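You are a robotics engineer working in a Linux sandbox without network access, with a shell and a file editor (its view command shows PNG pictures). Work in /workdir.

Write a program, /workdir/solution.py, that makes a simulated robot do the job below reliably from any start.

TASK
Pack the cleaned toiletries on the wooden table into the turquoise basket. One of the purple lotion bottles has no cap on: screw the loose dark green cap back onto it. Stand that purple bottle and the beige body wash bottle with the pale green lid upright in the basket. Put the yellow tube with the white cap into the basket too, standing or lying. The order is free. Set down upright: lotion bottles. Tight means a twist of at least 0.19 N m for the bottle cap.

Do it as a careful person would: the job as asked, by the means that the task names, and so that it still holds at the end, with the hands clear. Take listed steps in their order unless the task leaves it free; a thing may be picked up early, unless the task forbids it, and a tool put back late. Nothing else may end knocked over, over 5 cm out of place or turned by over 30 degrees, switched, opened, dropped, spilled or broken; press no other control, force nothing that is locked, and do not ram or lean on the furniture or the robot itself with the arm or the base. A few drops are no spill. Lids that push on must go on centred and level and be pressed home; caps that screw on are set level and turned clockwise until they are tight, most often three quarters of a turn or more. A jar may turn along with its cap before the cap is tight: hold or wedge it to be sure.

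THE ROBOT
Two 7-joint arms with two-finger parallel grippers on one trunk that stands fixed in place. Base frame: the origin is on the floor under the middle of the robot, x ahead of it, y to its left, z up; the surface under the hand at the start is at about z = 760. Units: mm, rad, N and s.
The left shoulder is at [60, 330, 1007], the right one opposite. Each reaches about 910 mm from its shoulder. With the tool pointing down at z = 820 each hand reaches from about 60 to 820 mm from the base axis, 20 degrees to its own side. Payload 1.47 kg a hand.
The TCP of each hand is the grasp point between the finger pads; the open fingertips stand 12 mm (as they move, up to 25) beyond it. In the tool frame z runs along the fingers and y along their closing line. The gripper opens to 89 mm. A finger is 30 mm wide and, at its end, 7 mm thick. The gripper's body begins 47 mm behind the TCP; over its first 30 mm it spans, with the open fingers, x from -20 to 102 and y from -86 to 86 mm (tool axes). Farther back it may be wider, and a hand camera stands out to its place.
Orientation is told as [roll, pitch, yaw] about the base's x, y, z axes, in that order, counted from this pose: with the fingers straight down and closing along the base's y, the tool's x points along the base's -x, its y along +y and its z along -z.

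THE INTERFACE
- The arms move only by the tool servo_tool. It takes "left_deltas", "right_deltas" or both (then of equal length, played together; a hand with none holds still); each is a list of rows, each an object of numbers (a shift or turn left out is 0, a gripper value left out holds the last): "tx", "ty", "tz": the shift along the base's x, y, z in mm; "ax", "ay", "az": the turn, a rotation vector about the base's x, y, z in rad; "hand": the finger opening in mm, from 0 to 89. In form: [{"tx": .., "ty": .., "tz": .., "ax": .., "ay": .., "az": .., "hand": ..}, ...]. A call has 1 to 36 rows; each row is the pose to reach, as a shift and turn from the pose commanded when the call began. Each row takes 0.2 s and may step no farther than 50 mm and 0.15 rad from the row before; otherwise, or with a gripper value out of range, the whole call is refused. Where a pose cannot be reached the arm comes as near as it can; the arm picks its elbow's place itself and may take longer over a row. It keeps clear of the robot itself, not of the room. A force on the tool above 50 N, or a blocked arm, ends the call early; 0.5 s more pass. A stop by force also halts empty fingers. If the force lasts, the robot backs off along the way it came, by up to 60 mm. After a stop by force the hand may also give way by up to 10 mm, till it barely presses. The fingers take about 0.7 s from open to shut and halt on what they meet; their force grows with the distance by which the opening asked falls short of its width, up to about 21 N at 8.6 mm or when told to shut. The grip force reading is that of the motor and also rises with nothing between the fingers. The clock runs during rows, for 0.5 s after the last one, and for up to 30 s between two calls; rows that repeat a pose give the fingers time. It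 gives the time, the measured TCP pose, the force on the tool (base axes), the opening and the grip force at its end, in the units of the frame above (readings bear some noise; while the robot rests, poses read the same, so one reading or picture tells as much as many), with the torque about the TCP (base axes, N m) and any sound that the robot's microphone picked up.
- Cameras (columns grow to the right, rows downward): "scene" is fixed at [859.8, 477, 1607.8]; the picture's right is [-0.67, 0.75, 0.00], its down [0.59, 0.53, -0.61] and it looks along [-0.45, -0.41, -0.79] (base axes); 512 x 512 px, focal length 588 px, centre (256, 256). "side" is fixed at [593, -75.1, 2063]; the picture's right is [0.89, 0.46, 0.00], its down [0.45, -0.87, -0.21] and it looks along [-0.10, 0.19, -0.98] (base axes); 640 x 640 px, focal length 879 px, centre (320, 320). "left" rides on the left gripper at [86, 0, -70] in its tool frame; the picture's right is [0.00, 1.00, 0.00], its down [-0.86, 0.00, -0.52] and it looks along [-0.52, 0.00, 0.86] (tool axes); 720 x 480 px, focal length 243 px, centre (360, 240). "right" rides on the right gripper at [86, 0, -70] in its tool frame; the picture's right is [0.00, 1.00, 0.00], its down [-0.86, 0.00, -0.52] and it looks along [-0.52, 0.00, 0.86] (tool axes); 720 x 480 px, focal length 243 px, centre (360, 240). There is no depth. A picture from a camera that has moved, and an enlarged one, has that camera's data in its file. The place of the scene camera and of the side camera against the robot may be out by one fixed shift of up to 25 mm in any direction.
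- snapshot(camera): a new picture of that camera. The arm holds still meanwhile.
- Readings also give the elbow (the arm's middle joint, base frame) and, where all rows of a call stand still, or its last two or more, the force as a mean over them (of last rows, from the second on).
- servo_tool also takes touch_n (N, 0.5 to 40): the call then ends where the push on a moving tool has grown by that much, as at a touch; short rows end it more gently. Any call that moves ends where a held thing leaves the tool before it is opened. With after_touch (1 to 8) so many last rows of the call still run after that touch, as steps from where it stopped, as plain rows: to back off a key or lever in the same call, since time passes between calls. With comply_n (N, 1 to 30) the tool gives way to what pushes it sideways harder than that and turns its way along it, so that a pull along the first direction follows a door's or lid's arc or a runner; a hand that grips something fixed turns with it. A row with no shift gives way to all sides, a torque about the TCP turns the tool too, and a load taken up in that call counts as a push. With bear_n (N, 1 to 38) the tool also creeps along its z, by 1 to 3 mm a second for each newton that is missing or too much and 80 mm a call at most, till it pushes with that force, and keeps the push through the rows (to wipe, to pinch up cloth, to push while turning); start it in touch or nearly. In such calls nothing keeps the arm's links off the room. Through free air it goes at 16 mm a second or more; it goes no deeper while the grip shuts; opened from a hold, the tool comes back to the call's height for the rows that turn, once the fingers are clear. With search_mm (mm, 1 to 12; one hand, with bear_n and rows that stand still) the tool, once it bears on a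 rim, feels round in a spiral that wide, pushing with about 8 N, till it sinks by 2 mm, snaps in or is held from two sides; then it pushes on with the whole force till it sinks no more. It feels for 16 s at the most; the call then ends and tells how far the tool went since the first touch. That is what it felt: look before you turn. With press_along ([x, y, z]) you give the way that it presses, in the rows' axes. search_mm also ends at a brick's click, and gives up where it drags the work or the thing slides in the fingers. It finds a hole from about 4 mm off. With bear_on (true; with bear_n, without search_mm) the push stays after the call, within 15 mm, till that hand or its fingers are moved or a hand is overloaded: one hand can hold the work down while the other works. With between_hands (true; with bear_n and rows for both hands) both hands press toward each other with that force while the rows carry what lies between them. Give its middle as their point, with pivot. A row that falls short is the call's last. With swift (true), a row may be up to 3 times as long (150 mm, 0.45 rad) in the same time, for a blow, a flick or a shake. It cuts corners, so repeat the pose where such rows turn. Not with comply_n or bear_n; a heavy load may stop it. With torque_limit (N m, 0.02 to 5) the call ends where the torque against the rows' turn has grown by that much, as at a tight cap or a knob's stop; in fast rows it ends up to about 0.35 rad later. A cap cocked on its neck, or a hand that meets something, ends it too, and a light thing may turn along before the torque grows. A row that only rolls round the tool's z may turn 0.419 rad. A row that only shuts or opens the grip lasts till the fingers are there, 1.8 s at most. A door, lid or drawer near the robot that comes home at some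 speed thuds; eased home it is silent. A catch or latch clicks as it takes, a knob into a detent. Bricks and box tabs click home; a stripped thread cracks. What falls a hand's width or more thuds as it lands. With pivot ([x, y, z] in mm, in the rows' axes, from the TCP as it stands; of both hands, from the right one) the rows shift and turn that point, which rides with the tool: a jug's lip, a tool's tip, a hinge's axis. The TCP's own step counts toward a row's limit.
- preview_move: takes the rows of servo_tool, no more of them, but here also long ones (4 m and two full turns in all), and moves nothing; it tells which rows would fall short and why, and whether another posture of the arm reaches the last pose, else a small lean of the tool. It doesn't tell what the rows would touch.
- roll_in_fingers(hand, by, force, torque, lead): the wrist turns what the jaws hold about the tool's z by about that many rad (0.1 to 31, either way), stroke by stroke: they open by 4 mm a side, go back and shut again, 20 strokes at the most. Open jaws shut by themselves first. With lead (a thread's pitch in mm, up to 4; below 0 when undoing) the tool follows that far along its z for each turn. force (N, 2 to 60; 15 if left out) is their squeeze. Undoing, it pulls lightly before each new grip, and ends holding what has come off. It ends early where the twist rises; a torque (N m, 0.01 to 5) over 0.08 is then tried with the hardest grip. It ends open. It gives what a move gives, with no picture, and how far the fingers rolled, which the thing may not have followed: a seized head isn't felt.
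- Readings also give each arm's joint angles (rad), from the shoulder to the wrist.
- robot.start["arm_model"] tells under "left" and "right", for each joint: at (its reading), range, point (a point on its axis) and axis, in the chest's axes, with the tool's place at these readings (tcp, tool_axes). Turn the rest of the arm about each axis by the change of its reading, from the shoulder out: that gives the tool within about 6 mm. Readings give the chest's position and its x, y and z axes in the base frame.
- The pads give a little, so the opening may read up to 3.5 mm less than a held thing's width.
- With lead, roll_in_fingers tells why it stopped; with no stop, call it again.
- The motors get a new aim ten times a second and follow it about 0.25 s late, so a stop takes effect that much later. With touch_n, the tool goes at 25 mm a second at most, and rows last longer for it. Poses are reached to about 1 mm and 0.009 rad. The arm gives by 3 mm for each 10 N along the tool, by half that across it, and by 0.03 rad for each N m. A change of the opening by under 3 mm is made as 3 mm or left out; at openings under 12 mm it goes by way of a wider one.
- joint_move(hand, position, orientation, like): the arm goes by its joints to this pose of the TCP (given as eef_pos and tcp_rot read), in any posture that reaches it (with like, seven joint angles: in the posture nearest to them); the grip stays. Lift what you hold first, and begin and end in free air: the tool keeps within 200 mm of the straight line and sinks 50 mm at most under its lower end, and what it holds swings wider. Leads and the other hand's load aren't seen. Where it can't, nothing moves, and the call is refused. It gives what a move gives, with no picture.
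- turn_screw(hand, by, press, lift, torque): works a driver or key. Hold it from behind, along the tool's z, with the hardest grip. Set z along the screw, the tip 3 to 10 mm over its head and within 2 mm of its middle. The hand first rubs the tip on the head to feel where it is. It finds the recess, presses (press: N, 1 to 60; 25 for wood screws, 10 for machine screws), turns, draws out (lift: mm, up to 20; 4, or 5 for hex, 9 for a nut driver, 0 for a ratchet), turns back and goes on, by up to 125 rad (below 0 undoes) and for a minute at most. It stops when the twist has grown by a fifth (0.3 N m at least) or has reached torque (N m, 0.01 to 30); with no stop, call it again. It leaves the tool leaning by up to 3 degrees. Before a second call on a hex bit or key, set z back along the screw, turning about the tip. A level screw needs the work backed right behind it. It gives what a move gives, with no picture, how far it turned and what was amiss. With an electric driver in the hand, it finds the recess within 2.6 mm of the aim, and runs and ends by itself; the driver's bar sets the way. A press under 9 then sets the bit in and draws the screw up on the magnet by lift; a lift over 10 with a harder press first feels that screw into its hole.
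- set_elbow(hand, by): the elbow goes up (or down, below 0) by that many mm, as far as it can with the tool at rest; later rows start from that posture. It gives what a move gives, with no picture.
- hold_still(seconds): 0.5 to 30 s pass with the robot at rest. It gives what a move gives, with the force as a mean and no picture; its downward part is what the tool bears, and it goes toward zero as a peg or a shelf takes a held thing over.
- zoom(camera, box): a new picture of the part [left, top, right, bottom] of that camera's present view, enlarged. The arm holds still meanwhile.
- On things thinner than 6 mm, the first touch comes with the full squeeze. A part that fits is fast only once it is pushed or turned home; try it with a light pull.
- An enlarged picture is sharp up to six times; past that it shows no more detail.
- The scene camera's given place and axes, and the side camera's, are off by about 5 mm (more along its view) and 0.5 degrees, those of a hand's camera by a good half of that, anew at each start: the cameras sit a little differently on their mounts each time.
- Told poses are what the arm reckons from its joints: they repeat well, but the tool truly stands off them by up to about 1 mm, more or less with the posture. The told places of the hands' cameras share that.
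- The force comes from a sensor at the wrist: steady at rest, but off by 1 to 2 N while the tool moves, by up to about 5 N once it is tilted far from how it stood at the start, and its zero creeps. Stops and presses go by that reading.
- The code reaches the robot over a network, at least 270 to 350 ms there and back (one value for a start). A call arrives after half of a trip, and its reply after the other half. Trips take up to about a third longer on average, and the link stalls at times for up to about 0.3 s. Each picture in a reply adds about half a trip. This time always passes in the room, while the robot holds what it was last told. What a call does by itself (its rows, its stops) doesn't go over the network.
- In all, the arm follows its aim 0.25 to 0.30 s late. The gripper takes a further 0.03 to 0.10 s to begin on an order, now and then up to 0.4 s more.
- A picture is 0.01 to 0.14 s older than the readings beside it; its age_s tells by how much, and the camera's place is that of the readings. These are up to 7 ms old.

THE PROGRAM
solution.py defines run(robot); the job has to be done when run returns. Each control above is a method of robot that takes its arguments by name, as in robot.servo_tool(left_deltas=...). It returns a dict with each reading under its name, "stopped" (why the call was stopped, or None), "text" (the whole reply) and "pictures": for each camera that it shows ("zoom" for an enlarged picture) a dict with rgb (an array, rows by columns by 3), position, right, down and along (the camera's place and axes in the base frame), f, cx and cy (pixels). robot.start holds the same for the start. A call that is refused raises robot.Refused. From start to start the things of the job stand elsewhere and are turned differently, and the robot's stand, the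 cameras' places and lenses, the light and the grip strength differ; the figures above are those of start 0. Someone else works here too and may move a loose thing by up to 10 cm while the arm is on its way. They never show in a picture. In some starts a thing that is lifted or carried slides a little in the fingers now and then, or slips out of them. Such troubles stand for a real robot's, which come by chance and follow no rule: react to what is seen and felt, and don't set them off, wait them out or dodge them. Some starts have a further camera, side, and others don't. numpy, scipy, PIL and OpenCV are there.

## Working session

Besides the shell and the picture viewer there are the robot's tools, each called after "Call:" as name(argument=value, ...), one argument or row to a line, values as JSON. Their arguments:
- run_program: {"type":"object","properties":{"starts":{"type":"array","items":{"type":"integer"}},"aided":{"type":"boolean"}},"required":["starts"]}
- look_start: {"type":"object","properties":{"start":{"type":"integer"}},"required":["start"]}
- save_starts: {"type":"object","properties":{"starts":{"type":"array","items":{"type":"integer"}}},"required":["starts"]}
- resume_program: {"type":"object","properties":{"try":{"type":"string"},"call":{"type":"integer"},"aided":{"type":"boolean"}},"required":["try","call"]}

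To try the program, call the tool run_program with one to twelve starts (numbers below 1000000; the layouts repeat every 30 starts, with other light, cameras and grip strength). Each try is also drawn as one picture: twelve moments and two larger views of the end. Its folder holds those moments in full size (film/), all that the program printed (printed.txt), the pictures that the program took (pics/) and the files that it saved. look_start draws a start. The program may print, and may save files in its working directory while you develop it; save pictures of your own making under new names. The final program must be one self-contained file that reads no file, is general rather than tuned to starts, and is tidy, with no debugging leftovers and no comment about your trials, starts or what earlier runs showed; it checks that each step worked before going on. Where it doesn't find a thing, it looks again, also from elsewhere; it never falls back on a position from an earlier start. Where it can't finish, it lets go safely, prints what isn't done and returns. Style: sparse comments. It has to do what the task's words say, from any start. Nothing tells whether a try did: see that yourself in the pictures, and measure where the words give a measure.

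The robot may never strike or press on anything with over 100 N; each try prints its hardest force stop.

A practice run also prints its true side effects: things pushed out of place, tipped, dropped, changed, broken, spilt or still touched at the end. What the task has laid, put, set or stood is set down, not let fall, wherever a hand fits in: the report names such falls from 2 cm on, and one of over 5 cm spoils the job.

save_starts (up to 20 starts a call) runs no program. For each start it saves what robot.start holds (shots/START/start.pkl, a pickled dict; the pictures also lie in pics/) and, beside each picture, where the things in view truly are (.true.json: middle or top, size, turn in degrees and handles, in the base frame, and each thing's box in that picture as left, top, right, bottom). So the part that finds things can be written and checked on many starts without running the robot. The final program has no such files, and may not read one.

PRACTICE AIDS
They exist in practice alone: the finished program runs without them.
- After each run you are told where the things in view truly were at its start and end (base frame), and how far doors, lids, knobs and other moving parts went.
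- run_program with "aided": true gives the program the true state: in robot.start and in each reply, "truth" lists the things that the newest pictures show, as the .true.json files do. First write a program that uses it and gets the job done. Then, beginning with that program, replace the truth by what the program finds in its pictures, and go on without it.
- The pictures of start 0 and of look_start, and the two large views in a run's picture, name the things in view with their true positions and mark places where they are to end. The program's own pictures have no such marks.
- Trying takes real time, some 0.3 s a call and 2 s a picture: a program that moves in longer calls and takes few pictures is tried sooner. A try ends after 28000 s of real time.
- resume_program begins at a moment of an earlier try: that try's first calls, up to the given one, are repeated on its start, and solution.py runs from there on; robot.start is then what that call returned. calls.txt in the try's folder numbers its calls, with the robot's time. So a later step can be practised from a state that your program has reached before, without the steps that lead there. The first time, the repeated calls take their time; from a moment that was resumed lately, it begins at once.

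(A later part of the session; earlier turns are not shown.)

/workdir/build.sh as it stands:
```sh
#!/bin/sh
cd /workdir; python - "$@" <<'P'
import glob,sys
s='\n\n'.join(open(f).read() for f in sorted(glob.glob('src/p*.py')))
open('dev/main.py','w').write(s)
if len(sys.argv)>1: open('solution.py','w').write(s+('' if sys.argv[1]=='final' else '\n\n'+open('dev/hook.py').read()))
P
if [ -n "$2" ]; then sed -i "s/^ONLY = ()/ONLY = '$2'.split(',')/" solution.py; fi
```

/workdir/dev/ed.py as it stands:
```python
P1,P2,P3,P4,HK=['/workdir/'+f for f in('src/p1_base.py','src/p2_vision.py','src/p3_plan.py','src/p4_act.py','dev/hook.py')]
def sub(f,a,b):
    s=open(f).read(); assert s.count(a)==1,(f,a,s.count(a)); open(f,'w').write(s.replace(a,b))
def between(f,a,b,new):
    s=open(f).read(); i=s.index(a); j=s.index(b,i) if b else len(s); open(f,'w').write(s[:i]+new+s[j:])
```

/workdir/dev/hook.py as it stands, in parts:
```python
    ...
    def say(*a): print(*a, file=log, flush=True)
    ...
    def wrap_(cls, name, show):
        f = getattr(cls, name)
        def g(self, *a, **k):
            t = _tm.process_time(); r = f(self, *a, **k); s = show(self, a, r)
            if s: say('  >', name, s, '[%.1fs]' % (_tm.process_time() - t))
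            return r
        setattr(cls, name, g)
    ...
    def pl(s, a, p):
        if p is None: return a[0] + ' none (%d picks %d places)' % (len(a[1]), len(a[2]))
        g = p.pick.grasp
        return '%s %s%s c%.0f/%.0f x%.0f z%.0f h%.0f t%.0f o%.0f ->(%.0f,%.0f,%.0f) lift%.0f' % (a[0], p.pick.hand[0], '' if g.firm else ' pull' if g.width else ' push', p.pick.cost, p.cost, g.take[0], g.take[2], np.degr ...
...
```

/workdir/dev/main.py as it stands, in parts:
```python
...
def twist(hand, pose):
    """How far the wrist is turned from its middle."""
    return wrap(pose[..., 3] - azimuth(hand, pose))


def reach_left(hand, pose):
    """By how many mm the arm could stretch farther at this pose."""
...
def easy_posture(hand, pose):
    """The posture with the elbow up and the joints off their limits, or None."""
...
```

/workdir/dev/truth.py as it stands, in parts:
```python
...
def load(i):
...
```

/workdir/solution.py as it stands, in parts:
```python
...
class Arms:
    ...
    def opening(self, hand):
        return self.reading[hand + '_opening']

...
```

View /workdir/view/ends.png

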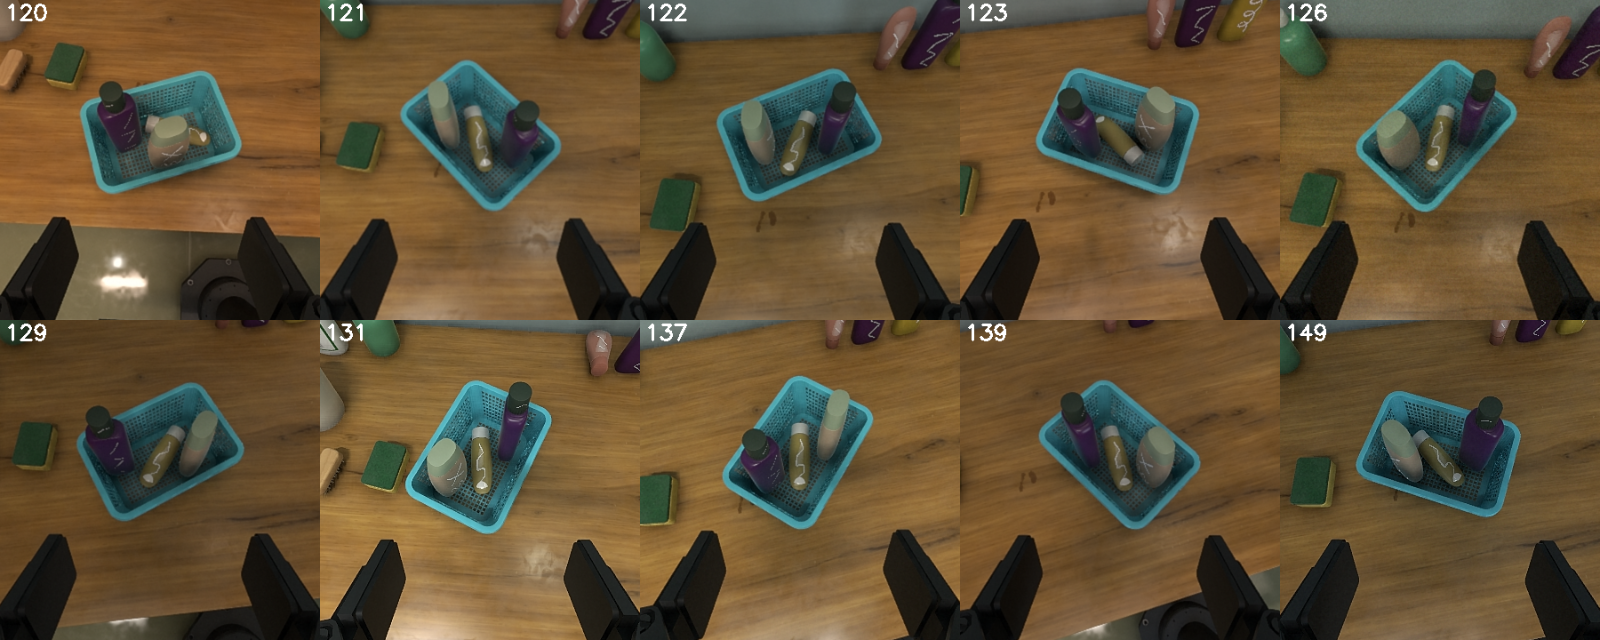

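Call:
run_program(
  starts=[244,365,487,608,730,852,973,1094,1215,1336],
  aided=false,
)

```text
start 244: the program ran to its end; ended at 330 s after 142 calls; force stops 0; side effects: none; picture: runs/020_start244/film.png
truly, at the start (base frame, mm): slim lotion bottle middle [762.0, 5.0, 840.0], turned 57.0 degrees; basket top [799.0, 235.0, 764.0], turned 178.0 degrees; body wash bottle middle [486.0, -11.0, 821.0], turned 153.0 degrees; sun lotion tube middle [697.0, -153.0, 774.0], turned 51.0 degrees; plastic basket middle [799.0, 235.0, 800.0], turned 178.0 degrees; body wash bottle lid middle [486.0, -11.0, 889.0], turned to -0.0 degrees (shut 0.0, open 150.0); bottle cap middle [540.0, -200.0, 775.0], turned -90.0 degrees
truly, at the end (base frame, mm): slim lotion bottle middle [859.0, 257.0, 843.0], turned 146.0 degrees; basket top [799.0, 235.0, 764.0], turned 178.0 degrees; body wash bottle middle [737.0, 200.0, 824.0], turned -178.0 degrees; sun lotion tube middle [804.0, 227.0, 777.0], turned 59.0 degrees; plastic basket middle [799.0, 235.0, 800.0], turned 178.0 degrees; wipes pack flap middle [577.0, -453.0, 797.0], turned to -0.0 degrees (shut 0.0, open 176.0); wet wipe middle [578.0, -458.0, 783.0], its own corners [[658.0, -392.0, 783.0], [480.0, -422.0, 783.0], [487.0, -459.0, 784.0], [664.0, -429.0, 784.0]], 66% lying open; wipes pack middle [577.0, -453.0, 778.0], turned -170.0 degrees
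truly, parts that move: body wash bottle lid turns from 0 (shut) to 150 (open) degrees: -0 at the start, -0 to -0 on the way, -0 at the end; wipes pack flap turns from 0 (shut) to 176 (open) degrees: -0 at the start, -0 to -0 on the way, -0 at the end; shampoo bottle lid turns from 0 (shut) to 150 (open) degrees: -0 at the start, -0 to -0 on the way, -0 at the end; soap pump slides from 0 (shut) to 13 (open) mm: -0 at the start, -0 to -0 on the way, -0 at the end
All is packed, and the cap is tight.

start 365: the program ran to its end; ended at 322 s after 140 calls; force stops 0; side effects: none; picture: runs/020_start365/film.png
truly, at the start (base frame, mm): slim lotion bottle middle [588.0, 34.0, 840.0], turned 173.0 degrees; basket top [665.0, 224.0, 764.0], turned -145.0 degrees; body wash bottle middle [585.0, -179.0, 821.0], turned 155.0 degrees; sun lotion tube middle [795.0, -216.0, 774.0], turned 143.0 degrees; plastic basket middle [665.0, 224.0, 800.0], turned -145.0 degrees; body wash bottle lid middle [585.0, -179.0, 889.0], turned to -0.0 degrees (shut 0.0, open 150.0); bottle cap middle [490.0, -200.0, 775.0], turned -90.0 degrees
truly, at the end (base frame, mm): slim lotion bottle middle [712.0, 270.0, 843.0], turned -129.0 degrees; basket top [665.0, 224.0, 764.0], turned -145.0 degrees; body wash bottle middle [693.0, 199.0, 824.0], turned -147.0 degrees; sun lotion tube middle [633.0, 206.0, 777.0], turned 157.0 degrees; plastic basket middle [665.0, 224.0, 800.0], turned -145.0 degrees; wipes pack flap middle [527.0, -453.0, 797.0], turned to -0.0 degrees (shut 0.0, open 176.0); wet wipe middle [528.0, -458.0, 783.0], its own corners [[608.0, -392.0, 783.0], [430.0, -422.0, 783.0], [437.0, -459.0, 784.0], [614.0, -429.0, 784.0]],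 66% lying open; wipes pack middle [527.0, -454.0, 778.0], turned -170.0 degrees
truly, parts that move: body wash bottle lid turns from 0 (shut) to 150 (open) degrees: -0 at the start, -0 to -0 on the way, -0 at the end; wipes pack flap turns from 0 (shut) to 176 (open) degrees: -0 at the start, -0 to -0 on the way, -0 at the end; shampoo bottle lid turns from 0 (shut) to 150 (open) degrees: -0 at the start, -0 to -0 on the way, -0 at the end
All is packed, and the cap is tight.

start 487: the program ran to its end; ended at 381 s after 171 calls; force stops 0; side effects: none; picture: runs/020_start487/film.png
truly, at the start (base frame, mm): slim lotion bottle middle [680.0, 136.0, 840.0], turned 164.0 degrees; basket top [807.0, 378.0, 764.0], turned 94.0 degrees; body wash bottle middle [384.0, -56.0, 821.0], turned -175.0 degrees; sun lotion tube middle [746.0, -189.0, 774.0], turned 8.0 degrees; plastic basket middle [807.0, 378.0, 800.0], turned 94.0 degrees; body wash bottle lid middle [384.0, -56.0, 889.0], turned to -0.0 degrees (shut 0.0, open 150.0); bottle cap middle [540.0, -100.0, 775.0], turned -90.0 degrees
truly, at the end (base frame, mm): slim lotion bottle middle [779.0, 440.0, 843.0], turned 172.0 degrees; basket top [807.0, 378.0, 764.0], turned 94.0 degrees; body wash bottle middle [831.0, 311.0, 824.0], turned -165.0 degrees; sun lotion tube middle [814.0, 385.0, 777.0], turned -40.0 degrees; plastic basket middle [807.0, 378.0, 800.0], turned 94.0 degrees; wipes pack flap middle [577.0, -353.0, 797.0], turned to -0.0 degrees (shut 0.0, open 176.0); wet wipe middle [578.0, -358.0, 783.0], its own corners [[658.0, -292.0, 783.0], [480.0, -322.0, 783.0], [487.0, -359.0, 784.0], [664.0, -329.0, 784.0]], 66% lying open; wipes pack middle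 [577.0, -354.0, 778.0], turned -170.0 degrees
truly, parts that move: body wash bottle lid turns from 0 (shut) to 150 (open) degrees: -0 at the start, -0 to -0 on the way, -0 at the end; wipes pack flap turns from 0 (shut) to 176 (open) degrees: -0 at the start, -0 to -0 on the way, -0 at the end; shampoo bottle lid turns from 0 (shut) to 150 (open) degrees: -0 at the start, -0 to -0 on the way, -0 at the end; soap pump slides from 0 (shut) to 13 (open) mm: -0 at the start, -0 to -0 on the way, -0 at the end
All is packed, and the cap is tight.

start 608: the program ran to its end; ended at 326 s after 142 calls; force stops 0; side effects: none; picture: runs/020_start608/film.png
truly, at the start (base frame, mm): slim lotion bottle middle [710.0, 147.0, 840.0], turned 135.0 degrees; basket top [733.0, 362.0, 764.0], turned 1.0 degrees; body wash bottle middle [444.0, 218.0, 821.0], turned -111.0 degrees; sun lotion tube middle [633.0, 95.0, 774.0], turned 164.0 degrees; plastic basket middle [733.0, 362.0, 800.0], turned 1.0 degrees; body wash bottle lid middle [444.0, 218.0, 889.0], turned to -0.0 degrees (shut 0.0, open 150.0); bottle cap middle [540.0, -100.0, 775.0], turned -90.0 degrees; tube cap middle [649.0, 155.0, 780.0], turned 164.0 degrees
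truly, at the end (base frame, mm): slim lotion bottle middle [672.0, 390.0, 843.0], turned -168.0 degrees; basket top [734.0, 362.0, 764.0], turned 1.0 degrees; body wash bottle middle [793.0, 332.0, 824.0], turned 12.0 degrees; sun lotion tube middle [722.0, 357.0, 777.0], turned 119.0 degrees; plastic basket middle [734.0, 362.0, 800.0], turned 1.0 degrees; bottle cap middle [672.0, 390.0, 923.0], turned -31.0 degrees; wipes pack flap middle [577.0, -353.0, 797.0], turned to -0.0 degrees (shut 0.0, open 176.0); wet wipe middle [578.0, -358.0, 783.0], its own corners [[658.0, -292.0, 783.0], [480.0, -322.0, 783.0], [487.0, -359.0, 784.0], [664.0, -329.0, 784.0]], 66% lying open; wipes pack middle [577.0, -354.0, 778.0], turned -170.0 degrees
truly, parts that move: body wash bottle lid turns from 0 (shut) to 150 (open) degrees: -0 at the start, -0 to -0 on the way, -0 at the end; wipes pack flap turns from 0 (shut) to 176 (open) degrees: -0 at the start, -0 to -0 on the way, -0 at the end; shampoo bottle lid turns from 0 (shut) to 150 (open) degrees: -0 at the start, -0 to -0 on the way, -0 at the end; soap pump slides from 0 (shut) to 13 (open) mm: -0 at the start, -0 to -0 on the way, -0 at the end
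All is packed, and the cap is tight.

start 730: the program ran to its end; ended at 387 s after 167 calls; force stops 0; side effects: none; picture: runs/020_start730/film.png
truly, at the start (base frame, mm): slim lotion bottle middle [621.0, 0.0, 840.0], turned -153.0 degrees; basket top [665.0, 310.0, 764.0], turned 43.0 degrees; body wash bottle middle [668.0, -129.0, 821.0], turned -16.0 degrees; sun lotion tube middle [789.0, 62.0, 774.0], turned -110.0 degrees; plastic basket middle [665.0, 310.0, 800.0], turned 43.0 degrees; body wash bottle lid middle [668.0, -129.0, 889.0], turned to -0.0 degrees (shut 0.0, open 150.0); bottle cap middle [540.0, -150.0, 775.0], turned -90.0 degrees; tube cap middle [730.0, 83.0, 780.0], turned -110.0 degrees
truly, at the end (base frame, mm): slim lotion bottle middle [688.0, 370.0, 843.0], turned 26.0 degrees; basket top [665.0, 310.0, 764.0], turned 43.0 degrees; body wash bottle middle [640.0, 247.0, 824.0], turned 31.0 degrees; sun lotion tube middle [692.0, 313.0, 777.0], turned -76.0 degrees; plastic basket middle [665.0, 310.0, 800.0], turned 43.0 degrees; bottle cap middle [688.0, 370.0, 923.0], turned 5.0 degrees; wipes pack flap middle [577.0, -403.0, 797.0], turned to -0.0 degrees (shut 0.0, open 176.0); body wash bottle lid middle [640.0, 247.0, 892.0], turned to -0.0 degrees (shut 0.0, open 150.0); wet wipe middle [578.0, -408.0, 783.0], its own corners [[658.0, -342.0, 783.0], [480.0, -372.0, 783.0], [487.0, -409.0, 784.0], [664.0, -379.0, 784.0]], 66% lying open; wipes pack middle [577.0, -404.0, 778.0], turned -170.0 degrees
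truly, parts that move: body wash bottle lid turns from 0 (shut) to 150 (open) degrees: -0 at the start, -0 to -0 on the way, -0 at the end; wipes pack flap turns from 0 (shut) to 176 (open) degrees: -0 at the start, -0 to -0 on the way, -0 at the end; shampoo bottle lid turns from 0 (shut) to 150 (open) degrees: -0 at the start, -0 to -0 on the way, -0 at the end; soap pump slides from 0 (shut) to 13 (open) mm: -0 at the start, -0 to -0 on the way, -0 at the end
Looking again: the tube slipped out of the fingers
All is packed, and the cap is tight.

start 852: the program ran to its end; ended at 397 s after 183 calls; force stops 0; side effects: none; picture: runs/020_start852/film.png
truly, at the start (base frame, mm): slim lotion bottle middle [724.0, -116.0, 840.0], turned -123.0 degrees; basket top [727.0, 190.0, 764.0], turned -155.0 degrees; body wash bottle middle [468.0, -97.0, 821.0], turned -17.0 degrees; sun lotion tube middle [873.0, -136.0, 774.0], turned 99.0 degrees; plastic basket middle [727.0, 190.0, 800.0], turned -155.0 degrees; body wash bottle lid middle [468.0, -97.0, 889.0], turned to -0.0 degrees (shut 0.0, open 150.0); bottle cap middle [590.0, -200.0, 775.0], turned -90.0 degrees; wipes pack flap middle [627.0, -453.0, 797.0], turned to -0.0 degrees (shut 0.0, open 176.0); wet wipe middle [628.0, -458.0, 783.0], its own corners [[708.0, -392.0, 783.0], [530.0, -422.0, 783.0], [537.0, -459.0, 784.0], [714.0, -429.0, 784.0]], 66% lying open; wipes pack middle [627.0, -454.0, 778.0], turned -170.0 degrees
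truly, at the end (base frame, mm): slim lotion bottle middle [768.0, 240.0, 843.0], turned 7.0 degrees; basket top [727.0, 190.0, 764.0], turned -155.0 degrees; body wash bottle middle [687.0, 136.0, 824.0], turned 15.0 degrees; sun lotion tube middle [728.0, 188.0, 777.0], turned 86.0 degrees; plastic basket middle [727.0, 190.0, 800.0], turned -155.0 degrees; wipes pack flap middle [627.0, -453.0, 797.0], turned to -0.0 degrees (shut 0.0, open 176.0)
truly, parts that move: body wash bottle lid turns from 0 (shut) to 150 (open) degrees: -0 at the start, -0 to -0 on the way, -0 at the end; wipes pack flap turns from 0 (shut) to 176 (open) degrees: -0 at the start, -0 to -0 on the way, -0 at the end; shampoo bottle lid turns from 0 (shut) to 150 (open) degrees: -0 at the start, -0 to -0 on the way, -0 at the end; soap pump slides from 0 (shut) to 13 (open) mm: -0 at the start, -0 to -0 on the way, -0 at the end
All is packed, and the cap is tight.

start 973: the program ran to its end; ended at 451 s after 194 calls; force stops 0; side effects: none; picture: runs/020_start973/film.png
truly, at the start (base frame, mm): slim lotion bottle middle [857.0, -168.0, 840.0], turned 65.0 degrees; basket top [746.0, 186.0, 764.0], turned -152.0 degrees; body wash bottle middle [502.0, -107.0, 821.0], turned 66.0 degrees; sun lotion tube middle [807.0, -156.0, 774.0], turned 146.0 degrees; plastic basket middle [746.0, 186.0, 800.0], turned -152.0 degrees; body wash bottle lid middle [502.0, -107.0, 889.0], turned to -0.0 degrees (shut 0.0, open 150.0); bottle cap middle [590.0, -150.0, 775.0], turned -90.0 degrees; wipes pack flap middle [627.0, -403.0, 797.0], turned to -0.0 degrees (shut 0.0, open 176.0); wet wipe middle [628.0, -408.0, 783.0], its own corners [[708.0, -342.0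, 783.0], [530.0, -372.0, 783.0], [537.0, -409.0, 784.0], [714.0, -379.0, 784.0]], 66% lying open; wipes pack middle [627.0, -404.0, 778.0], turned -170.0 degrees
truly, at the end (base frame, mm): slim lotion bottle middle [803.0, 233.0, 843.0], turned -58.0 degrees; basket top [746.0, 186.0, 764.0], turned -152.0 degrees; body wash bottle middle [766.0, 151.0, 824.0], turned -152.0 degrees; sun lotion tube middle [710.0, 180.0, 777.0], turned 132.0 degrees; plastic basket middle [746.0, 186.0, 800.0], turned -152.0 degrees; wipes pack flap middle [627.0, -403.0, 797.0], turned to -0.0 degrees (shut 0.0, open 176.0)
truly, parts that move: body wash bottle lid turns from 0 (shut) to 150 (open) degrees: -0 at the start, -0 to -0 on the way, -0 at the end; wipes pack flap turns from 0 (shut) to 176 (open) degrees: -0 at the start, -0 to -0 on the way, -0 at the end; shampoo bottle lid turns from 0 (shut) to 150 (open) degrees: -0 at the start, -0 to -0 on the way, -0 at the end
All is packed, and the cap is tight.

start 1094: the program ran to its end; ended at 436 s after 215 calls; force stops 0; side effects: plum bottle is still touched; picture: runs/020_start1094/film.png
truly, at the start (base frame, mm): slim lotion bottle middle [736.0, -222.0, 840.0], turned 159.0 degrees; basket top [686.0, 276.0, 764.0], turned -56.0 degrees; body wash bottle middle [543.0, -206.0, 821.0], turned -4.0 degrees; sun lotion tube middle [569.0, -158.0, 774.0], turned -82.0 degrees; plastic basket middle [686.0, 276.0, 800.0], turned -56.0 degrees; wipes pack flap middle [527.0, -403.0, 797.0], turned to -0.0 degrees (shut 0.0, open 176.0); wet wipe middle [528.0, -408.0, 783.0], its own corners [[608.0, -342.0, 783.0], [430.0, -372.0, 783.0], [437.0, -409.0, 784.0], [614.0,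 -379.0, 784.0]], 66% lying open; wipes pack middle [527.0, -404.0, 778.0], turned -170.0 degrees; body wash bottle lid middle [543.0, -206.0, 889.0], turned to -0.0 degrees (shut 0.0, open 150.0)
truly, at the end (base frame, mm): slim lotion bottle middle [618.0, 342.0, 1132.0], turned 124.0 degrees; basket top [687.0, 276.0, 764.0], turned -56.0 degrees; body wash bottle middle [694.0, 209.0, 824.0], turned -23.0 degrees; sun lotion tube middle [698.0, 268.0, 777.0], turned -117.0 degrees; plastic basket middle [687.0, 276.0, 800.0], turned -56.0 degrees; bottle cap middle [612.0, 348.0, 1211.0], turned -131.0 degrees; body wash bottle lid middle [694.0, 209.0, 892.0], turned to -0.0 degrees (shut 0.0, open 150.0); tube cap middle [643.0, 296.0, 783.0], turned -117.0 degrees; wipes pack flap middle [527.0, -403.0, 797.0], turned to -0.0 degrees (shut 0.0, open 176.0); wet wipe middle [528.0, -408.0, 783.0], its own corners [[608.0, -342.0, 783.0], [430.0, -372.0, 783.0], [437.0, -409.0, 784.0], [614.0, -379.0, 784.0]], 66% lying open; wipes pack middle [527.0, -404.0, 778.0], turned -170.0 degrees; sponge middle [650.0, 520.0, 776.0]
truly, parts that move: wipes pack flap turns from 0 (shut) to 176 (open) degrees: -0 at the start, -0 to -0 on the way, -0 at the end; body wash bottle lid turns from 0 (shut) to 150 (open) degrees: -0 at the start, -0 to -0 on the way, -0 at the end; shampoo bottle lid turns from 0 (shut) to 150 (open) degrees: -0 at the start, -0 to -0 on the way, -0 at the end
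the bottle could not be carried all the way
Looking again: the bottle could not be carried all the way
Looking again: the bottle could not be carried all the way
Looking again: the bottle could not be carried all the way
Looking again: the bottle could not be carried all the way
Looking again: the bottle could not be carried all the way
Looking again: the bottle could not be carried all the way
Looking again: the bottle could not be carried all the way
Looking again: the bottle could not be carried all the way
Looking again: the bottle could not be carried all the way
Looking again: the bottle could not be carried all the way
Looking again: the bottle could not be carried all the way
Looking again: the bottle could not be carried all the way
Looking again: the bottle could not be carried all the way
Looking again: the bottle could not be carried all the way
Looking again: the bottle could not be carried all the way
Looking again: the bottle could not be carried all the way
Looking again: the bottle could not be carried all the way
Looking again: the bottle could not be carried all the way
Looking again: the bottle could not be carried all the way
Looking again: the bottle could not be carried all the way
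Looking again: the bottle could not be carried all the way
Looking again: the bottle could not be carried all the way
Looking again: the bottle could not be carried all the way
Looking again: the bottle could not be carried all the way
Looking again: the bottle could not be carried all the way
Looking again: the bottle could not be carried all the way
Looking again: the bottle could not be carried all the way
Looking again: the bottle could not be carried all the way
Looking again: the bottle could not be carried all the way
Looking again: the bottle could not be carried all the way
Looking again: the bottle could not be carried all the way
Looking again: the bottle could not be carried all the way
Looking again: the bottle could not be carried all the way
Looking again: the bottle could not be carried all the way
Looking again: the bottle could not be carried all the way
Looking again: the bottle could not be carried all the way
Looking again: the bottle could not be carried all the way
Looking again: the bottle could not be carried all the way
Looking again: the bottle could not be carried all the way
Looking again: the bottle could not be carried all the way
Looking again: the bottle could not be carried all the way
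All is packed, and the cap is tight.

start 1215: the program ran to its end; ended at 366 s after 153 calls; force stops 0; side effects: none; picture: runs/020_start1215/film.png
truly, at the start (base frame, mm): slim lotion bottle middle [642.0, -163.0, 840.0], turned -96.0 degrees; basket top [708.0, 186.0, 764.0], turned -43.0 degrees; body wash bottle middle [502.0, 115.0, 821.0], turned 114.0 degrees; sun lotion tube middle [749.0, -67.0, 774.0], turned -179.0 degrees; plastic basket middle [708.0, 186.0, 800.0], turned -43.0 degrees; body wash bottle lid middle [502.0, 115.0, 889.0], turned to -0.0 degrees (shut 0.0, open 150.0)
truly, at the end (base frame, mm): slim lotion bottle middle [731.0, 120.0, 843.0], turned -26.0 degrees; basket top [708.0, 186.0, 764.0], turned -43.0 degrees; body wash bottle middle [684.0, 247.0, 824.0], turned 152.0 degrees; sun lotion tube middle [708.0, 185.0, 777.0], turned 78.0 degrees; plastic basket middle [708.0, 186.0, 800.0], turned -43.0 degrees; wipes pack flap middle [577.0, -403.0, 797.0], turned to -0.0 degrees (shut 0.0, open 176.0); wet wipe middle [578.0, -408.0, 783.0], its own corners [[658.0, -342.0, 783.0], [480.0, -372.0, 783.0], [487.0, -409.0, 784.0], [664.0, -379.0, 784.0]], 66% lying open; wipes pack middle [577.0, -404.0, 778.0], turned -170.0 degrees
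truly, parts that move: body wash bottle lid turns from 0 (shut) to 150 (open) degrees: -0 at the start, -0 to -0 on the way, -0 at the end; wipes pack flap turns from 0 (shut) to 176 (open) degrees: -0 at the start, -0 to -0 on the way, -0 at the end; shampoo bottle lid turns from 0 (shut) to 150 (open) degrees: -0 at the start, -0 to -0 on the way, -0 at the end
All is packed, and the cap is tight.

start 1336: the program ran to its end; ended at 426 s after 185 calls; force stops 0; side effects: none; picture: runs/020_start1336/film.png
truly, at the start (base frame, mm): slim lotion bottle middle [713.0, -148.0, 840.0], turned -63.0 degrees; basket top [823.0, 109.0, 764.0], turned -12.0 degrees; body wash bottle middle [414.0, 153.0, 821.0], turned 99.0 degrees; sun lotion tube middle [904.0, -249.0, 774.0], turned 110.0 degrees; plastic basket middle [823.0, 109.0, 800.0], turned -12.0 degrees; body wash bottle lid middle [414.0, 153.0, 889.0], turned to -0.0 degrees (shut 0.0, open 150.0); bottle cap middle [540.0, -200.0, 775.0], turned -90.0 degrees; wipes pack flap middle [577.0, -453.0, 797.0], turned to -0.0 degrees (shut 0.0, open 176.0); wet wipe middle [578.0, -458.0, 783.0], its own corners [[658.0, -392.0, 783.0], [480.0, -422.0, 783.0], [487.0, -459.0, 784.0], [664.0, -429.0, 784.0]], 66% lying open; wipes pack middle [577.0, -454.0, 778.0], turned -170.0 degrees
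truly, at the end (base frame, mm): slim lotion bottle middle [751.0, 90.0, 843.0], turned 157.0 degrees; basket top [824.0, 109.0, 764.0], turned -12.0 degrees; body wash bottle middle [871.0, 129.0, 824.0], turned 152.0 degrees; sun lotion tube middle [824.0, 87.0, 777.0], turned -130.0 degrees; plastic basket middle [824.0, 109.0, 800.0], turned -12.0 degrees; wipes pack flap middle [577.0, -453.0, 797.0], turned to -0.0 degrees (shut 0.0, open 176.0); wet wipe middle [578.0, -458.0, 783.0], its own corners [[658.0, -392.0, 783.0], [480.0, -422.0, 783.0], [487.0, -459.0, 784.0], [664.0, -429.0, 784.0]], 66% lying open; wipes pack middle [577.0, -454.0, 778.0], turned -170.0 degrees
truly, parts that move: body wash bottle lid turns from 0 (shut) to 150 (open) degrees: -0 at the start, -0 to -0 on the way, -0 at the end; wipes pack flap turns from 0 (shut) to 176 (open) degrees: -0 at the start, -0 to -0 on the way, -0 at the end; shampoo bottle lid turns from 0 (shut) to 150 (open) degrees: -0 at the start, -0 to -0 on the way, -0 at the end
All is packed, and the cap is tight.
```

View /workdir/runs/020_start1094/film.png

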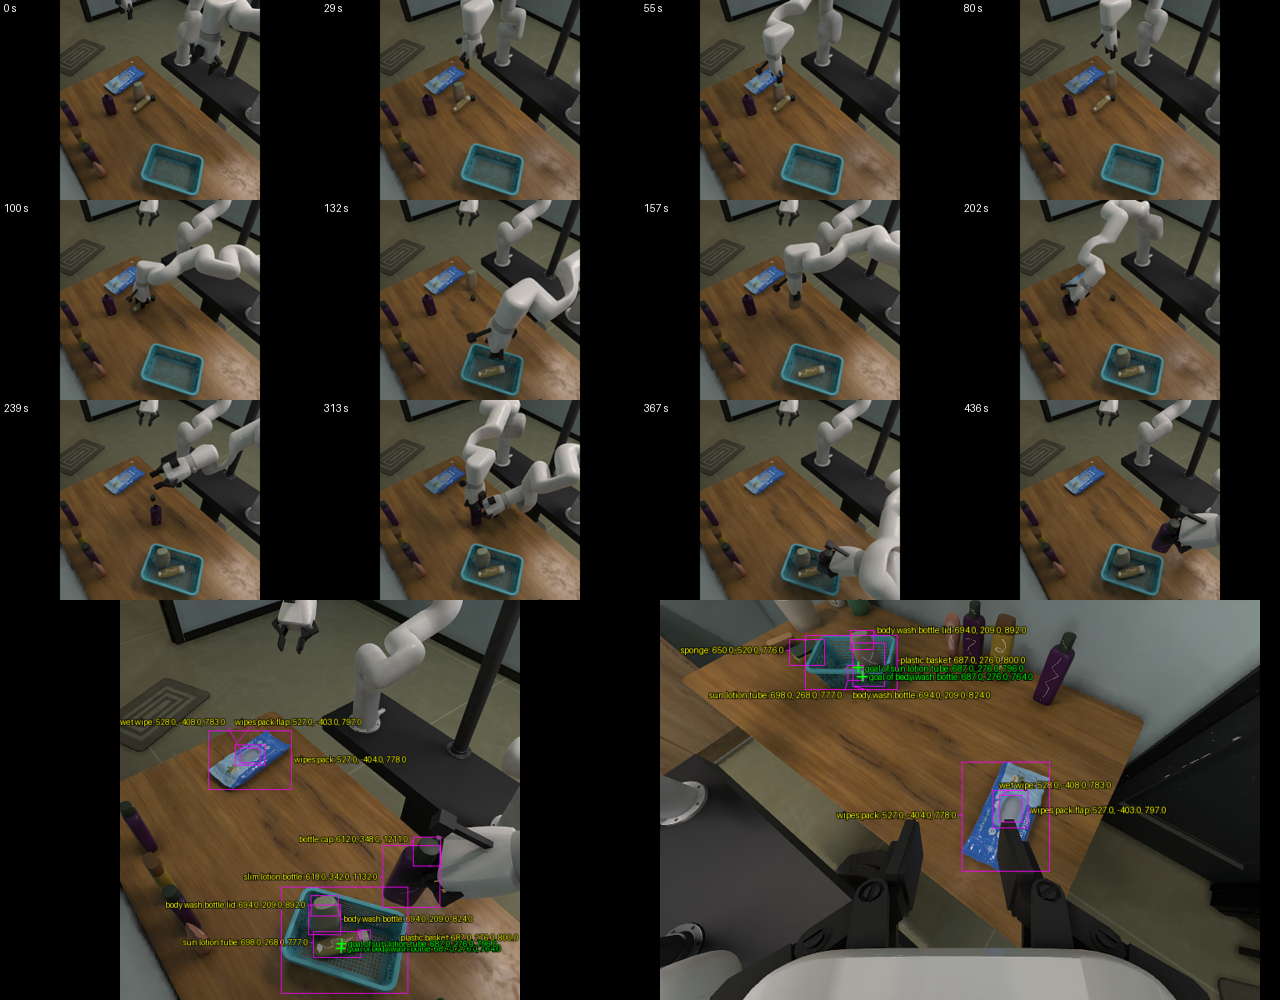

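```bash
cd /workdir; wc -l runs/020_start1094/calls.txt; sed -n 120,175p runs/020_start1094/calls.txt | paste - - - -; head -c 600 runs/020_start1094/printed.txt; cat dev/hook.py; cat dev/sh.sh dev/sum.sh
```

```text
215 runs/020_start1094/calls.txt
120 252.1 s servo_tool	121 255.4 s joint_move	122 255.8 s snapshot	123 259.8 s servo_tool
124 260.1 s snapshot	125 263.6 s servo_tool	126 264.0 s snapshot	127 265.9 s servo_tool
128 267.5 s servo_tool	129 270.0 s servo_tool	130 272.5 s servo_tool	131 273.6 s servo_tool
132 276.1 s servo_tool	133 280.8 s servo_tool	134 285.9 s servo_tool	135 313.2 s roll_in_fingers
136 315.3 s servo_tool	137 320.1 s joint_move	138 321.7 s servo_tool	139 325.0 s servo_tool
140 330.3 s joint_move	141 332.1 s servo_tool	142 335.6 s joint_move	143 336.0 s snapshot
144 337.7 s servo_tool	145 338.1 s snapshot	146 344.0 s servo_tool	147 344.3 s snapshot
148 346.3 s servo_tool	149 348.0 s servo_tool	150 350.6 s servo_tool	151 351.0 s snapshot
152 353.1 s servo_tool	153 353.5 s snapshot	154 357.3 s servo_tool	155 357.6 s snapshot
156 359.6 s servo_tool	157 360.0 s snapshot	158 363.5 s servo_tool	159 363.8 s snapshot
160 365.2 s servo_tool	161 366.6 s servo_tool	162 367.8 s servo_tool	163 369.4 s servo_tool
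164 370.6 s servo_tool	165 371.9 s servo_tool	166 373.3 s servo_tool	167 374.7 s servo_tool
168 376.1 s servo_tool	169 377.3 s servo_tool	170 378.7 s servo_tool	171 379.9 s servo_tool
172 381.0 s servo_tool	173 382.2 s servo_tool	174 383.7 s servo_tool	175 384.9 s servo_tool
Looking again: the bottle could not be carried all the way
Looking again: the bottle could not be carried all the way
Looking again: the bottle could not be carried all the way
Looking again: the bottle could not be carried all the way
Looking again: the bottle could not be carried all the way
Looking again: the bottle could not be carried all the way
Looking again: the bottle could not be carried all the way
Looking again: the bottle could not be carried all the way
Looking again: the bottle could not be carried all the way
Looking again: the bottle could not be carried all the way
Looking ag# ---- development hook
import pickle as _pk, time as _tm, traceback as _tb
_run = run
ONLY = ()
FAKE = 0
def run(robot):
    log = open('log.txt', 'w'); shots = []; T = {}; inhand = {}; st = dict(t=0, n=0)
    SHORT = {'slim lotion bottle': 'bottle', 'body wash bottle': 'wash', 'sun lotion tube': 'tube', 'plastic basket': 'basket', 'bottle cap': 'cap'}
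    def say(*a): print(*a, file=log, flush=True)
    def note(r):
        for t in r.get('truth', []):
            n = SHORT.get(t['name'])
            if not n or 'centre' not in t: continue
            if n == 'cap' and t['centre'][2] > 880 and t['centre'][0] > T.get('farx', 9e9) - 30 : continue
            v = (*t['centre'], t['yaw'], t['tilt'])
            if n == 'cap' and 'cap' not in T and t['centre'][2] > 800: continue
            if n == 'cap' and 'cap' not in T: T['farx'] = t['centre'][0] + 440
            if n not in T or max(abs(a - b) for a, b in zip(v, T[n])) > 1.5: say('      T', n, *('%.0f' % x for x in v))
            T[n] = v
    note(robot.start)
    _call = Arms.call
    def call(self, control, **a):
        try: r = _call(self, control, **a)
        except Trouble as e: say('REFUSED', control, e); raise
        st['n'] += 1; st['t'] = r.get('time_s', st['t'])
        h = a.get('hand') or a.get('camera') or ('left' if 'left_deltas' in a else 'right')
        if control == 'snapshot':
            p = dict(r['pictures'][h]); p['rgb'] = cv2.imencode('.png', p['rgb'])[1]
            shots.append((st['n'], h, p, {k: v for k, v in self.reading.items() if k not in ('pictures', 'truth', 'arm_model', 'left', 'right', 'scene', 'side')}, dict(T), dict(job.scene.things), dict(job.held), {k: e.offset for k, e in job.eyes.items()}))
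        elif control == 'preview_move': say(st['n'], 'preview', r['text'][:200])
        else:
            p = self.pose(h); extra = [l for l in r['text'].split('\n') if not l.startswith(('left_', 'right_', 'chest', 'time_s', 'stopped')) and 'joints allow' not in l]
            say(st['n'], '%.0fs' % st['t'], control[:5], h[0], {k: v for k, v in a.items() if k in ('touch_n', 'bear_n', 'by')} or '', '(%.1f %.1f %.1f %.0f %.0f)' % (*p[:3], *np.degrees(p[3:])), 'o%.1f' % self.opening(h), 'F', r[h + '_ft_force'], 'M', r[h + '_wrist_torque'], ('TOUCH' if 'changed by as much' in (r['stopped'] or '') else (r['stopped'] or '')[:200]), extra or '')
        before = dict(T); note(r)
        held = dict(job.held) if job else {}
        for n in T:
            if n != 'farx' and n in before and n not in [x[0] for x in held.values()] and not (n == 'cap' and job.tight) and np.hypot(T[n][0] - before[n][0], T[n][1] - before[n][1]) > 12: say('   EVENT', n, 'moved by %.0f %.0f' % (T[n][0] - before[n][0], T[n][1] - before[n][1]))
        seen = {SHORT.get(t['name']) for t in r.get('truth', [])}
        for hh, (n, g) in held.items():
            if n not in T or n not in seen: continue
            loc = np.r_[(np.array(T[n][:3]) - self.pose(hh)[:3]) @ tool_axes(self.pose(hh)), T[n][4]]
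            ref = inhand.setdefault((hh, n, id(g.take)), [loc, loc])
            if abs(loc - ref[1])[:3].max() > 2.5 or abs(loc - ref[1])[3] > 3: say('   SLIDE', n, np.round(loc - ref[0], 1)); ref[1] = loc
        if not held: inhand.clear()
        if control == 'snapshot': shots[-1][4].update(T)
        return r
    Arms.call = call
    def wrap_(cls, name, show):
        f = getattr(cls, name)
        def g(self, *a, **k):
            t = _tm.process_time(); r = f(self, *a, **k); s = show(self, a, r)
            if s: say('  >', name, s, '[%.1fs]' % (_tm.process_time() - t))
            return r
        setattr(cls, name, g)
    def th(n, t):
        e = ''
        if n in T: e = ' e(%.1f %.1f %.0f)' % (t.place[0] - T[n][0], t.place[1] - T[n][1], np.degrees(wrap(t.place[3] - rad(T[n][3] - 90 * (n == 'tube')), np.pi)) * (n != 'cap'))
        return '%s(%.0f %.0f %.0f)%s' % (t.kind, *t.place[:2], np.degrees(wrap(t.place[3])), e)
    def pl(s, a, p):
        if p is None: return a[0] + ' none (%d picks %d places)' % (len(a[1]), len(a[2]))
        g = p.pick.grasp
        return '%s %s%s c%.0f/%.0f x%.0f z%.0f h%.0f t%.0f o%.0f ->(%.0f,%.0f,%.0f) lift%.0f' % (a[0], p.pick.hand[0], '' if g.firm else ' pull' if g.width else ' push', p.pick.cost, p.cost, g.take[0], g.take[2], np.degrees(g.take[3]), np.degrees(g.take[4]), g.opening, *p.place[:2], np.degrees(wrap(p.place[3])), p.path[:, 2].max() - p.pick.pose[2])
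    wrap_(Job, 'survey', lambda s, a, r: ' '.join(th(n, t) for n, t in s.scene.things.items()) + ' off %s' % [np.round(e.offset, 1).tolist() for e in s.eyes.values()])
    wrap_(Job, 'observe', lambda s, a, r: '#%d %s ' % (st['n'], 'MOVED' if r else '') + ' '.join(th(n, t) for n, t in s.scene.things.items() if n in a or r))
    wrap_(Job, 'inspect', lambda s, a, r: ' '.join(th(n, t) for n, t in s.scene.things.items()))
    wrap_(Scene, 'transfer', pl)
    wrap_(Job, 'slide', lambda s, a, r: a[1] and 'done ' + pl(s, (a[0], [], []), a[1]))
    if ONLY:
        _left = Job.left_to_do
        Job.left_to_do = lambda s: [n for n in _left(s) if n in ONLY]
        Job.inspect = lambda s: None
    if FAKE:
        _survey = Job.survey; rng = np.random.default_rng(int(abs(robot.start['pictures']['left']['rgb'].astype(int).sum())))
        def survey(s):
            _survey(s)
            if st.get('faked'): return
            st['faked'] = 1
            for n in rng.choice(list(s.scene.things), FAKE, replace=False):
                t = s.scene.things[n]
                for _ in range(200):
                    a = rng.uniform(0, 6.3); p = t.place + np.r_[rot_z(a)[:, 0] * rng.uniform(30, 100), rng.uniform(-.4, .4)]
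                    if s.scene.is_free(n, p) and (n == 'basket' or not s.scene.over_basket(p)) and p[0] < 880: break
                else: continue
                s.scene.things[n] = t._replace(place=p); s.sights[n] = []
                say('   EVENT fake', n, np.round(p - t.place, 1))
        Job.survey = survey
    _init = Job.__init__
    def init(self, r):
        nonlocal job; job = self; _init(self, r)
    job = None; Job.__init__ = init
    _ti = Trouble.__init__
    Trouble.__init__ = lambda s, m: (say('!!! TROUBLE', m), _ti(s, m))[1]
    try: _run(robot)
    except Exception:
        say(_tb.format_exc()); print('CRASH', _tb.format_exc()[-400:])
    say('END', st, 'cpu %.0f' % _tm.process_time())
    _pk.dump([(s[:5], {n: tuple(t) for n, t in s[5].items()}, {h: (n, tuple(g)) for h, (n, g) in s[6].items()}, s[7]) for s in shots], open('shots.pkl', 'wb'))
    if job and job.scene.heights is not None: np.savez_compressed('room.npz', heights=job.scene.heights, table=job.scene.table)
#!/bin/sh
# compact view of a log
sed -e 's/ *\["\(left\|right\) joints allow[^]]*\]"\]//' -e 's/stopped in row [0-9]* (\(left\|right\) hand): the force on the tool changed by.*/TOUCH/' -e 's/ M \[[^]]*\]//' -e 's/ off \[\[.*//' runs/$1/log.txt | cut -c1-${2:-190}
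#!/bin/sh
for d in runs/$1_start*; do echo "== $d $(grep END $d/log.txt) $(grep -o 'rolled: [0-9.]*' $d/log.txt | tr '\n' ' ')"; grep "EVENT\|SLIDE\|TROUBLE\|REFUSED\|heard\|Traceback" $d/log.txt | sed 's/.*\(heard.*\)/\1/' | cut -c1-110 | head -${2:-14} | tr -s ' ' | tr '\n' ';'; echo; done
```

```bash
cd /workdir && cp solution.py dev/final_019.py && cd dev && python - <<'E'
from ed import *
sub(HK, """'o%.1f' % self.opening(h), 'F',""", """'o%.1f' % self.opening(h), 'q', np.round(r[h + '_joint angles'], 2).tolist(), 'F',""")
sub(HK, """'lift%.0f' """ if False else """    wrap_(Scene, 'transfer', pl)""", """    plans = []
    wrap_(Scene, 'transfer', lambda s, a, p: (plans.append((st['n'], a[0], p and (p.pick.hand, p.pick.pose, p.pick.column, p.path, p.place, tuple(p.pick.grasp)))), pl(s, a, p))[1])""")
sub(HK, """    say('END', st,""", """    _pk.dump(plans, open('plans.pkl', 'wb'))
    say('END', st,""")
E
cd /workdir && ./build.sh dev && cat dev/sh.sh
```

```text
#!/bin/sh
# compact view of a log
sed -e 's/ *\["\(left\|right\) joints allow[^]]*\]"\]//' -e 's/stopped in row [0-9]* (\(left\|right\) hand): the force on the tool changed by.*/TOUCH/' -e 's/ M \[[^]]*\]//' -e 's/ off \[\[.*//' runs/$1/log.txt | cut -c1-${2:-190}
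```

Call:
run_program(
  starts=[1094],
  aided=true,
)

```text
start 1094: the program ran to its end; ended at 401 s after 175 calls; force stops 0; side effects: none; picture: runs/021_start1094/film.png
truly, at the start (base frame, mm): slim lotion bottle middle [736.0, -222.0, 840.0], turned 159.0 degrees; basket top [686.0, 276.0, 764.0], turned -56.0 degrees; body wash bottle middle [543.0, -206.0, 821.0], turned -4.0 degrees; sun lotion tube middle [569.0, -158.0, 774.0], turned -82.0 degrees; plastic basket middle [686.0, 276.0, 800.0], turned -56.0 degrees; wipes pack flap middle [527.0, -403.0, 797.0], turned to -0.0 degrees (shut 0.0, open 176.0); wet wipe middle [528.0, -408.0, 783.0], its own corners [[608.0, -342.0, 783.0], [430.0, -372.0, 783.0], [437.0, -409.0, 784.0], [614.0, -379.0, 784.0]], 66% lying open; wipes pack middle [527.0, -404.0, 778.0], turned -170.0 degrees; body wash bottle lid middle [543.0, -206.0, 889.0], turned to -0.0 degrees (shut 0.0, open 150.0)
truly, at the end (base frame, mm): slim lotion bottle middle [693.0, 208.0, 843.0], turned -51.0 degrees; basket top [686.0, 276.0, 764.0], turned -56.0 degrees; body wash bottle middle [676.0, 341.0, 824.0], turned -41.0 degrees; sun lotion tube middle [699.0, 268.0, 777.0], turned -117.0 degrees; plastic basket middle [686.0, 276.0, 800.0], turned -56.0 degrees; wipes pack flap middle [527.0, -403.0, 797.0], turned to -0.0 degrees (shut 0.0, open 176.0); wet wipe middle [528.0, -408.0, 783.0], its own corners [[608.0, -342.0, 783.0], [430.0, -372.0, 783.0], [437.0, -409.0, 784.0], [614.0, -379.0, 784.0]], 66% lying open; wipes pack middle [527.0, -404.0, 778.0], turned -170.0 degrees; body wash bottle lid middle [676.0, 341.0, 892.0], turned to -0.0 degrees (shut 0.0, open 150.0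)
truly, parts that move: wipes pack flap turns from 0 (shut) to 176 (open) degrees: -0 at the start, -0 to -0 on the way, -0 at the end; body wash bottle lid turns from 0 (shut) to 150 (open) degrees: -0 at the start, -0 to -0 on the way, -0 at the end; shampoo bottle lid turns from 0 (shut) to 150 (open) degrees: -0 at the start, -0 to -0 on the way, -0 at the end
All is packed, and the cap is tight.
```

```bash
cd /workdir && python - <<'E'
import glob,json,numpy as np,sys
sys.path.insert(0,'dev')
from main import *
fs=sorted(glob.glob('runs/020_start1094/pics/*left.json'))[-9:]
C=np.array([[0,1,0],[-.857,0,-.515],[-.515,0,.857]])
for f in fs:
    j=json.load(open(f)); A=np.array([j[k] for k in('right','down','along')]); R=A.T@C
    p=np.array(j['position'])-R@[86,0,-70]; cl,al=R[:,1],R[:,2]
    h=np.arctan2(cl[0],-cl[1]); t=np.arctan2(al[0]*np.cos(h)+al[1]*np.sin(h),-al[2]); pose=np.r_[p,h,t]
    print(f[-14:],p.round(),np.degrees([h,t,twist('left',pose)]).round(),'reach',reach_left('left',pose).round(), np.round(easy_posture('left',pose),2))
E
cat > solution.py <<'E'
def run(robot):
    s = robot.start
    print({k: s[k] for k in s if k.startswith('left_') or k == 'stopped'})
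    print(s['text'][:700])
E
```

```text
/110_left.json [ 684.  210. 1048.] [-26.   0. -15.] reach 20.0 [ 0.22  0.65 -0.06  0.9   0.04  1.6  -0.28]
/176_left.json [ 564.    2. 1049.] [-23.  45.  10.] reach 238.0 [ 0.02 -0.01  0.55  2.16 -0.49  0.25  0.6 ]
/178_left.json [565.   2. 990.] [-23.  45.  10.] reach 258.0 [ 0.59  0.08 -0.07  2.2  -0.79  0.12  0.88]
/180_left.json [564.   2. 871.] [-23.  45.  10.] reach 274.0 [ 1.01  0.39 -0.31  2.29  0.5  -0.3  -0.16]
/185_left.json [584.  66. 903.] [-32.  45.  -5.] reach 289.0 [ 0.15  0.25  0.24  2.36 -0.33 -0.25  0.16]
/187_left.json [603. 132. 905.] [-40.  45. -20.] reach 287.0 [ 0.18  0.19  0.21  2.19  1.51  0.19 -1.76]
/189_left.json [ 624.  197. 1088.] [-50.  45. -36.] reach 207.0 [-0.42 -0.05  0.5   1.99  0.84  0.76 -1.28]
/191_left.json [ 645.  261. 1088.] [-58.  45. -52.] reach 163.0 [-0.29  0.09  0.2   1.8   0.82  1.02 -1.48]
/193_left.json [663. 326. 977.] [-67.  45. -67.] reach 148.0 [-0.27  0.35  0.04  1.73  0.88  1.11 -1.84]
```

Call:
resume_program(
  try="020_start1094",
  call=160,
)

```text
start 1094: the program ran to its end; ended at 365 s after 0 calls; force stops 0; side effects: plum bottle is still touched; picture: runs/022_start1094/film.png
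truly, at the start (base frame, mm): slim lotion bottle middle [736.0, -222.0, 840.0], turned 159.0 degrees; basket top [686.0, 276.0, 764.0], turned -56.0 degrees; body wash bottle middle [543.0, -206.0, 821.0], turned -4.0 degrees; sun lotion tube middle [569.0, -158.0, 774.0], turned -82.0 degrees; plastic basket middle [686.0, 276.0, 800.0], turned -56.0 degrees; wipes pack flap middle [527.0, -403.0, 797.0], turned to -0.0 degrees (shut 0.0, open 176.0); wet wipe middle [528.0, -408.0, 783.0], its own corners [[608.0, -342.0, 783.0], [430.0, -372.0, 783.0], [437.0, -409.0, 784.0], [614.0, -379.0, 784.0]], 66% lying open; wipes pack middle [527.0, -404.0, 778.0], turned -170.0 degrees; body wash bottle lid middle [543.0, -206.0, 889.0], turned to -0.0 degrees (shut 0.0, open 150.0)
truly, at the end (base frame, mm): slim lotion bottle middle [666.0, 322.0, 946.0], turned 115.0 degrees; basket top [687.0, 276.0, 764.0], turned -56.0 degrees; body wash bottle middle [694.0, 209.0, 824.0], turned -23.0 degrees; sun lotion tube middle [698.0, 268.0, 777.0], turned -117.0 degrees; plastic basket middle [687.0, 276.0, 800.0], turned -56.0 degrees; bottle cap middle [665.0, 321.0, 1025.0], turned -139.0 degrees; body wash bottle lid middle [694.0, 209.0, 892.0], turned to -0.0 degrees (shut 0.0, open 150.0); tube cap middle [643.0, 296.0, 783.0], turned -117.0 degrees; sponge middle [650.0, 520.0, 776.0]; nail brush middle [630.0, 640.0, 777.0], turned -15.0 degrees; wipes pack flap middle [527.0, -403.0, 797.0], turned to -0.0 degrees (shut 0.0, open 176.0); wet wipe middle [528.0, -408.0, 783.0], its own corners [[608.0, -342.0, 783.0], [430.0, -372.0, 783.0], [437.0, -409.0, 784.0], [614.0, -379.0, 784.0]], 66% lying open; wipes pack middle [527.0, -404.0, 778.0], turned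 -170.0 degrees; face wash tube middle [954.0, 72.0, 833.0], turned -82.0 degrees; waste tub middle [780.0, 700.0, 813.0], turned -90.0 degrees; tube cap middle [954.0, 72.0, 771.0], turned -82.0 degrees
truly, parts that move: wipes pack flap turns from 0 (shut) to 176 (open) degrees: -0 at the start, -0 to -0 on the way, -0 at the end; body wash bottle lid turns from 0 (shut) to 150 (open) degrees: -0 at the start, -0 to -0 on the way, -0 at the end; shampoo bottle lid turns from 0 (shut) to 150 (open) degrees: -0 at the start, -0 to -0 on the way, -0 at the end
{'stopped': None, 'left_eef_pos': [663.3, 326.4, 977.1], 'left_tcp_rot': [-0.01, 0.787, 1.963], 'left_ft_force': [0.1, -0.1, -1.1], 'left_wrist_torque': [0.04, -0.01, 0.01], 'left_opening': 36.8, 'left_grasp_force': 24.4, 'left_joint angles': [-0.129, 1.168, -0.766, 0.531, -1.663, -1.632, 1.506], 'left_elbow': [336.9, 403.1, 1087.0]}
time_s: 365.2
left_eef_pos: [663.3, 326.4, 977.1]
left_tcp_rot: [-0.01, 0.787, 1.963]
left_ft_force: [0.1, -0.1, -1.1]
left_wrist_torque: [0.04, -0.01, 0.01]
left_opening: 36.8
left_grasp_force: 24.4
left_joint angles: [-0.129, 1.168, -0.766, 0.531, -1.663, -1.632, 1.506]
left_elbow: [336.9, 403.1, 1087.0]
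left hand out of reach, approached as far as the arm can: row 1 (row 1: joint 6 at its end (1 is at the shoulder); short by 13.0 mm and 0.052 rad)
right_eef_pos: [330.2, -400.2, 1130.3]
right_tcp_rot: [-0.004, 0.96, -2.529]
right_ft_force: [-0.5, -0.1, 0.0]
right_wrist_torque: [0.02, -0.05, -0.03]
right_opening: 47.6
right_grasp_force: 0.0
right_joint angles: [-0.38, -1.075, -0.365, 2.632,
```

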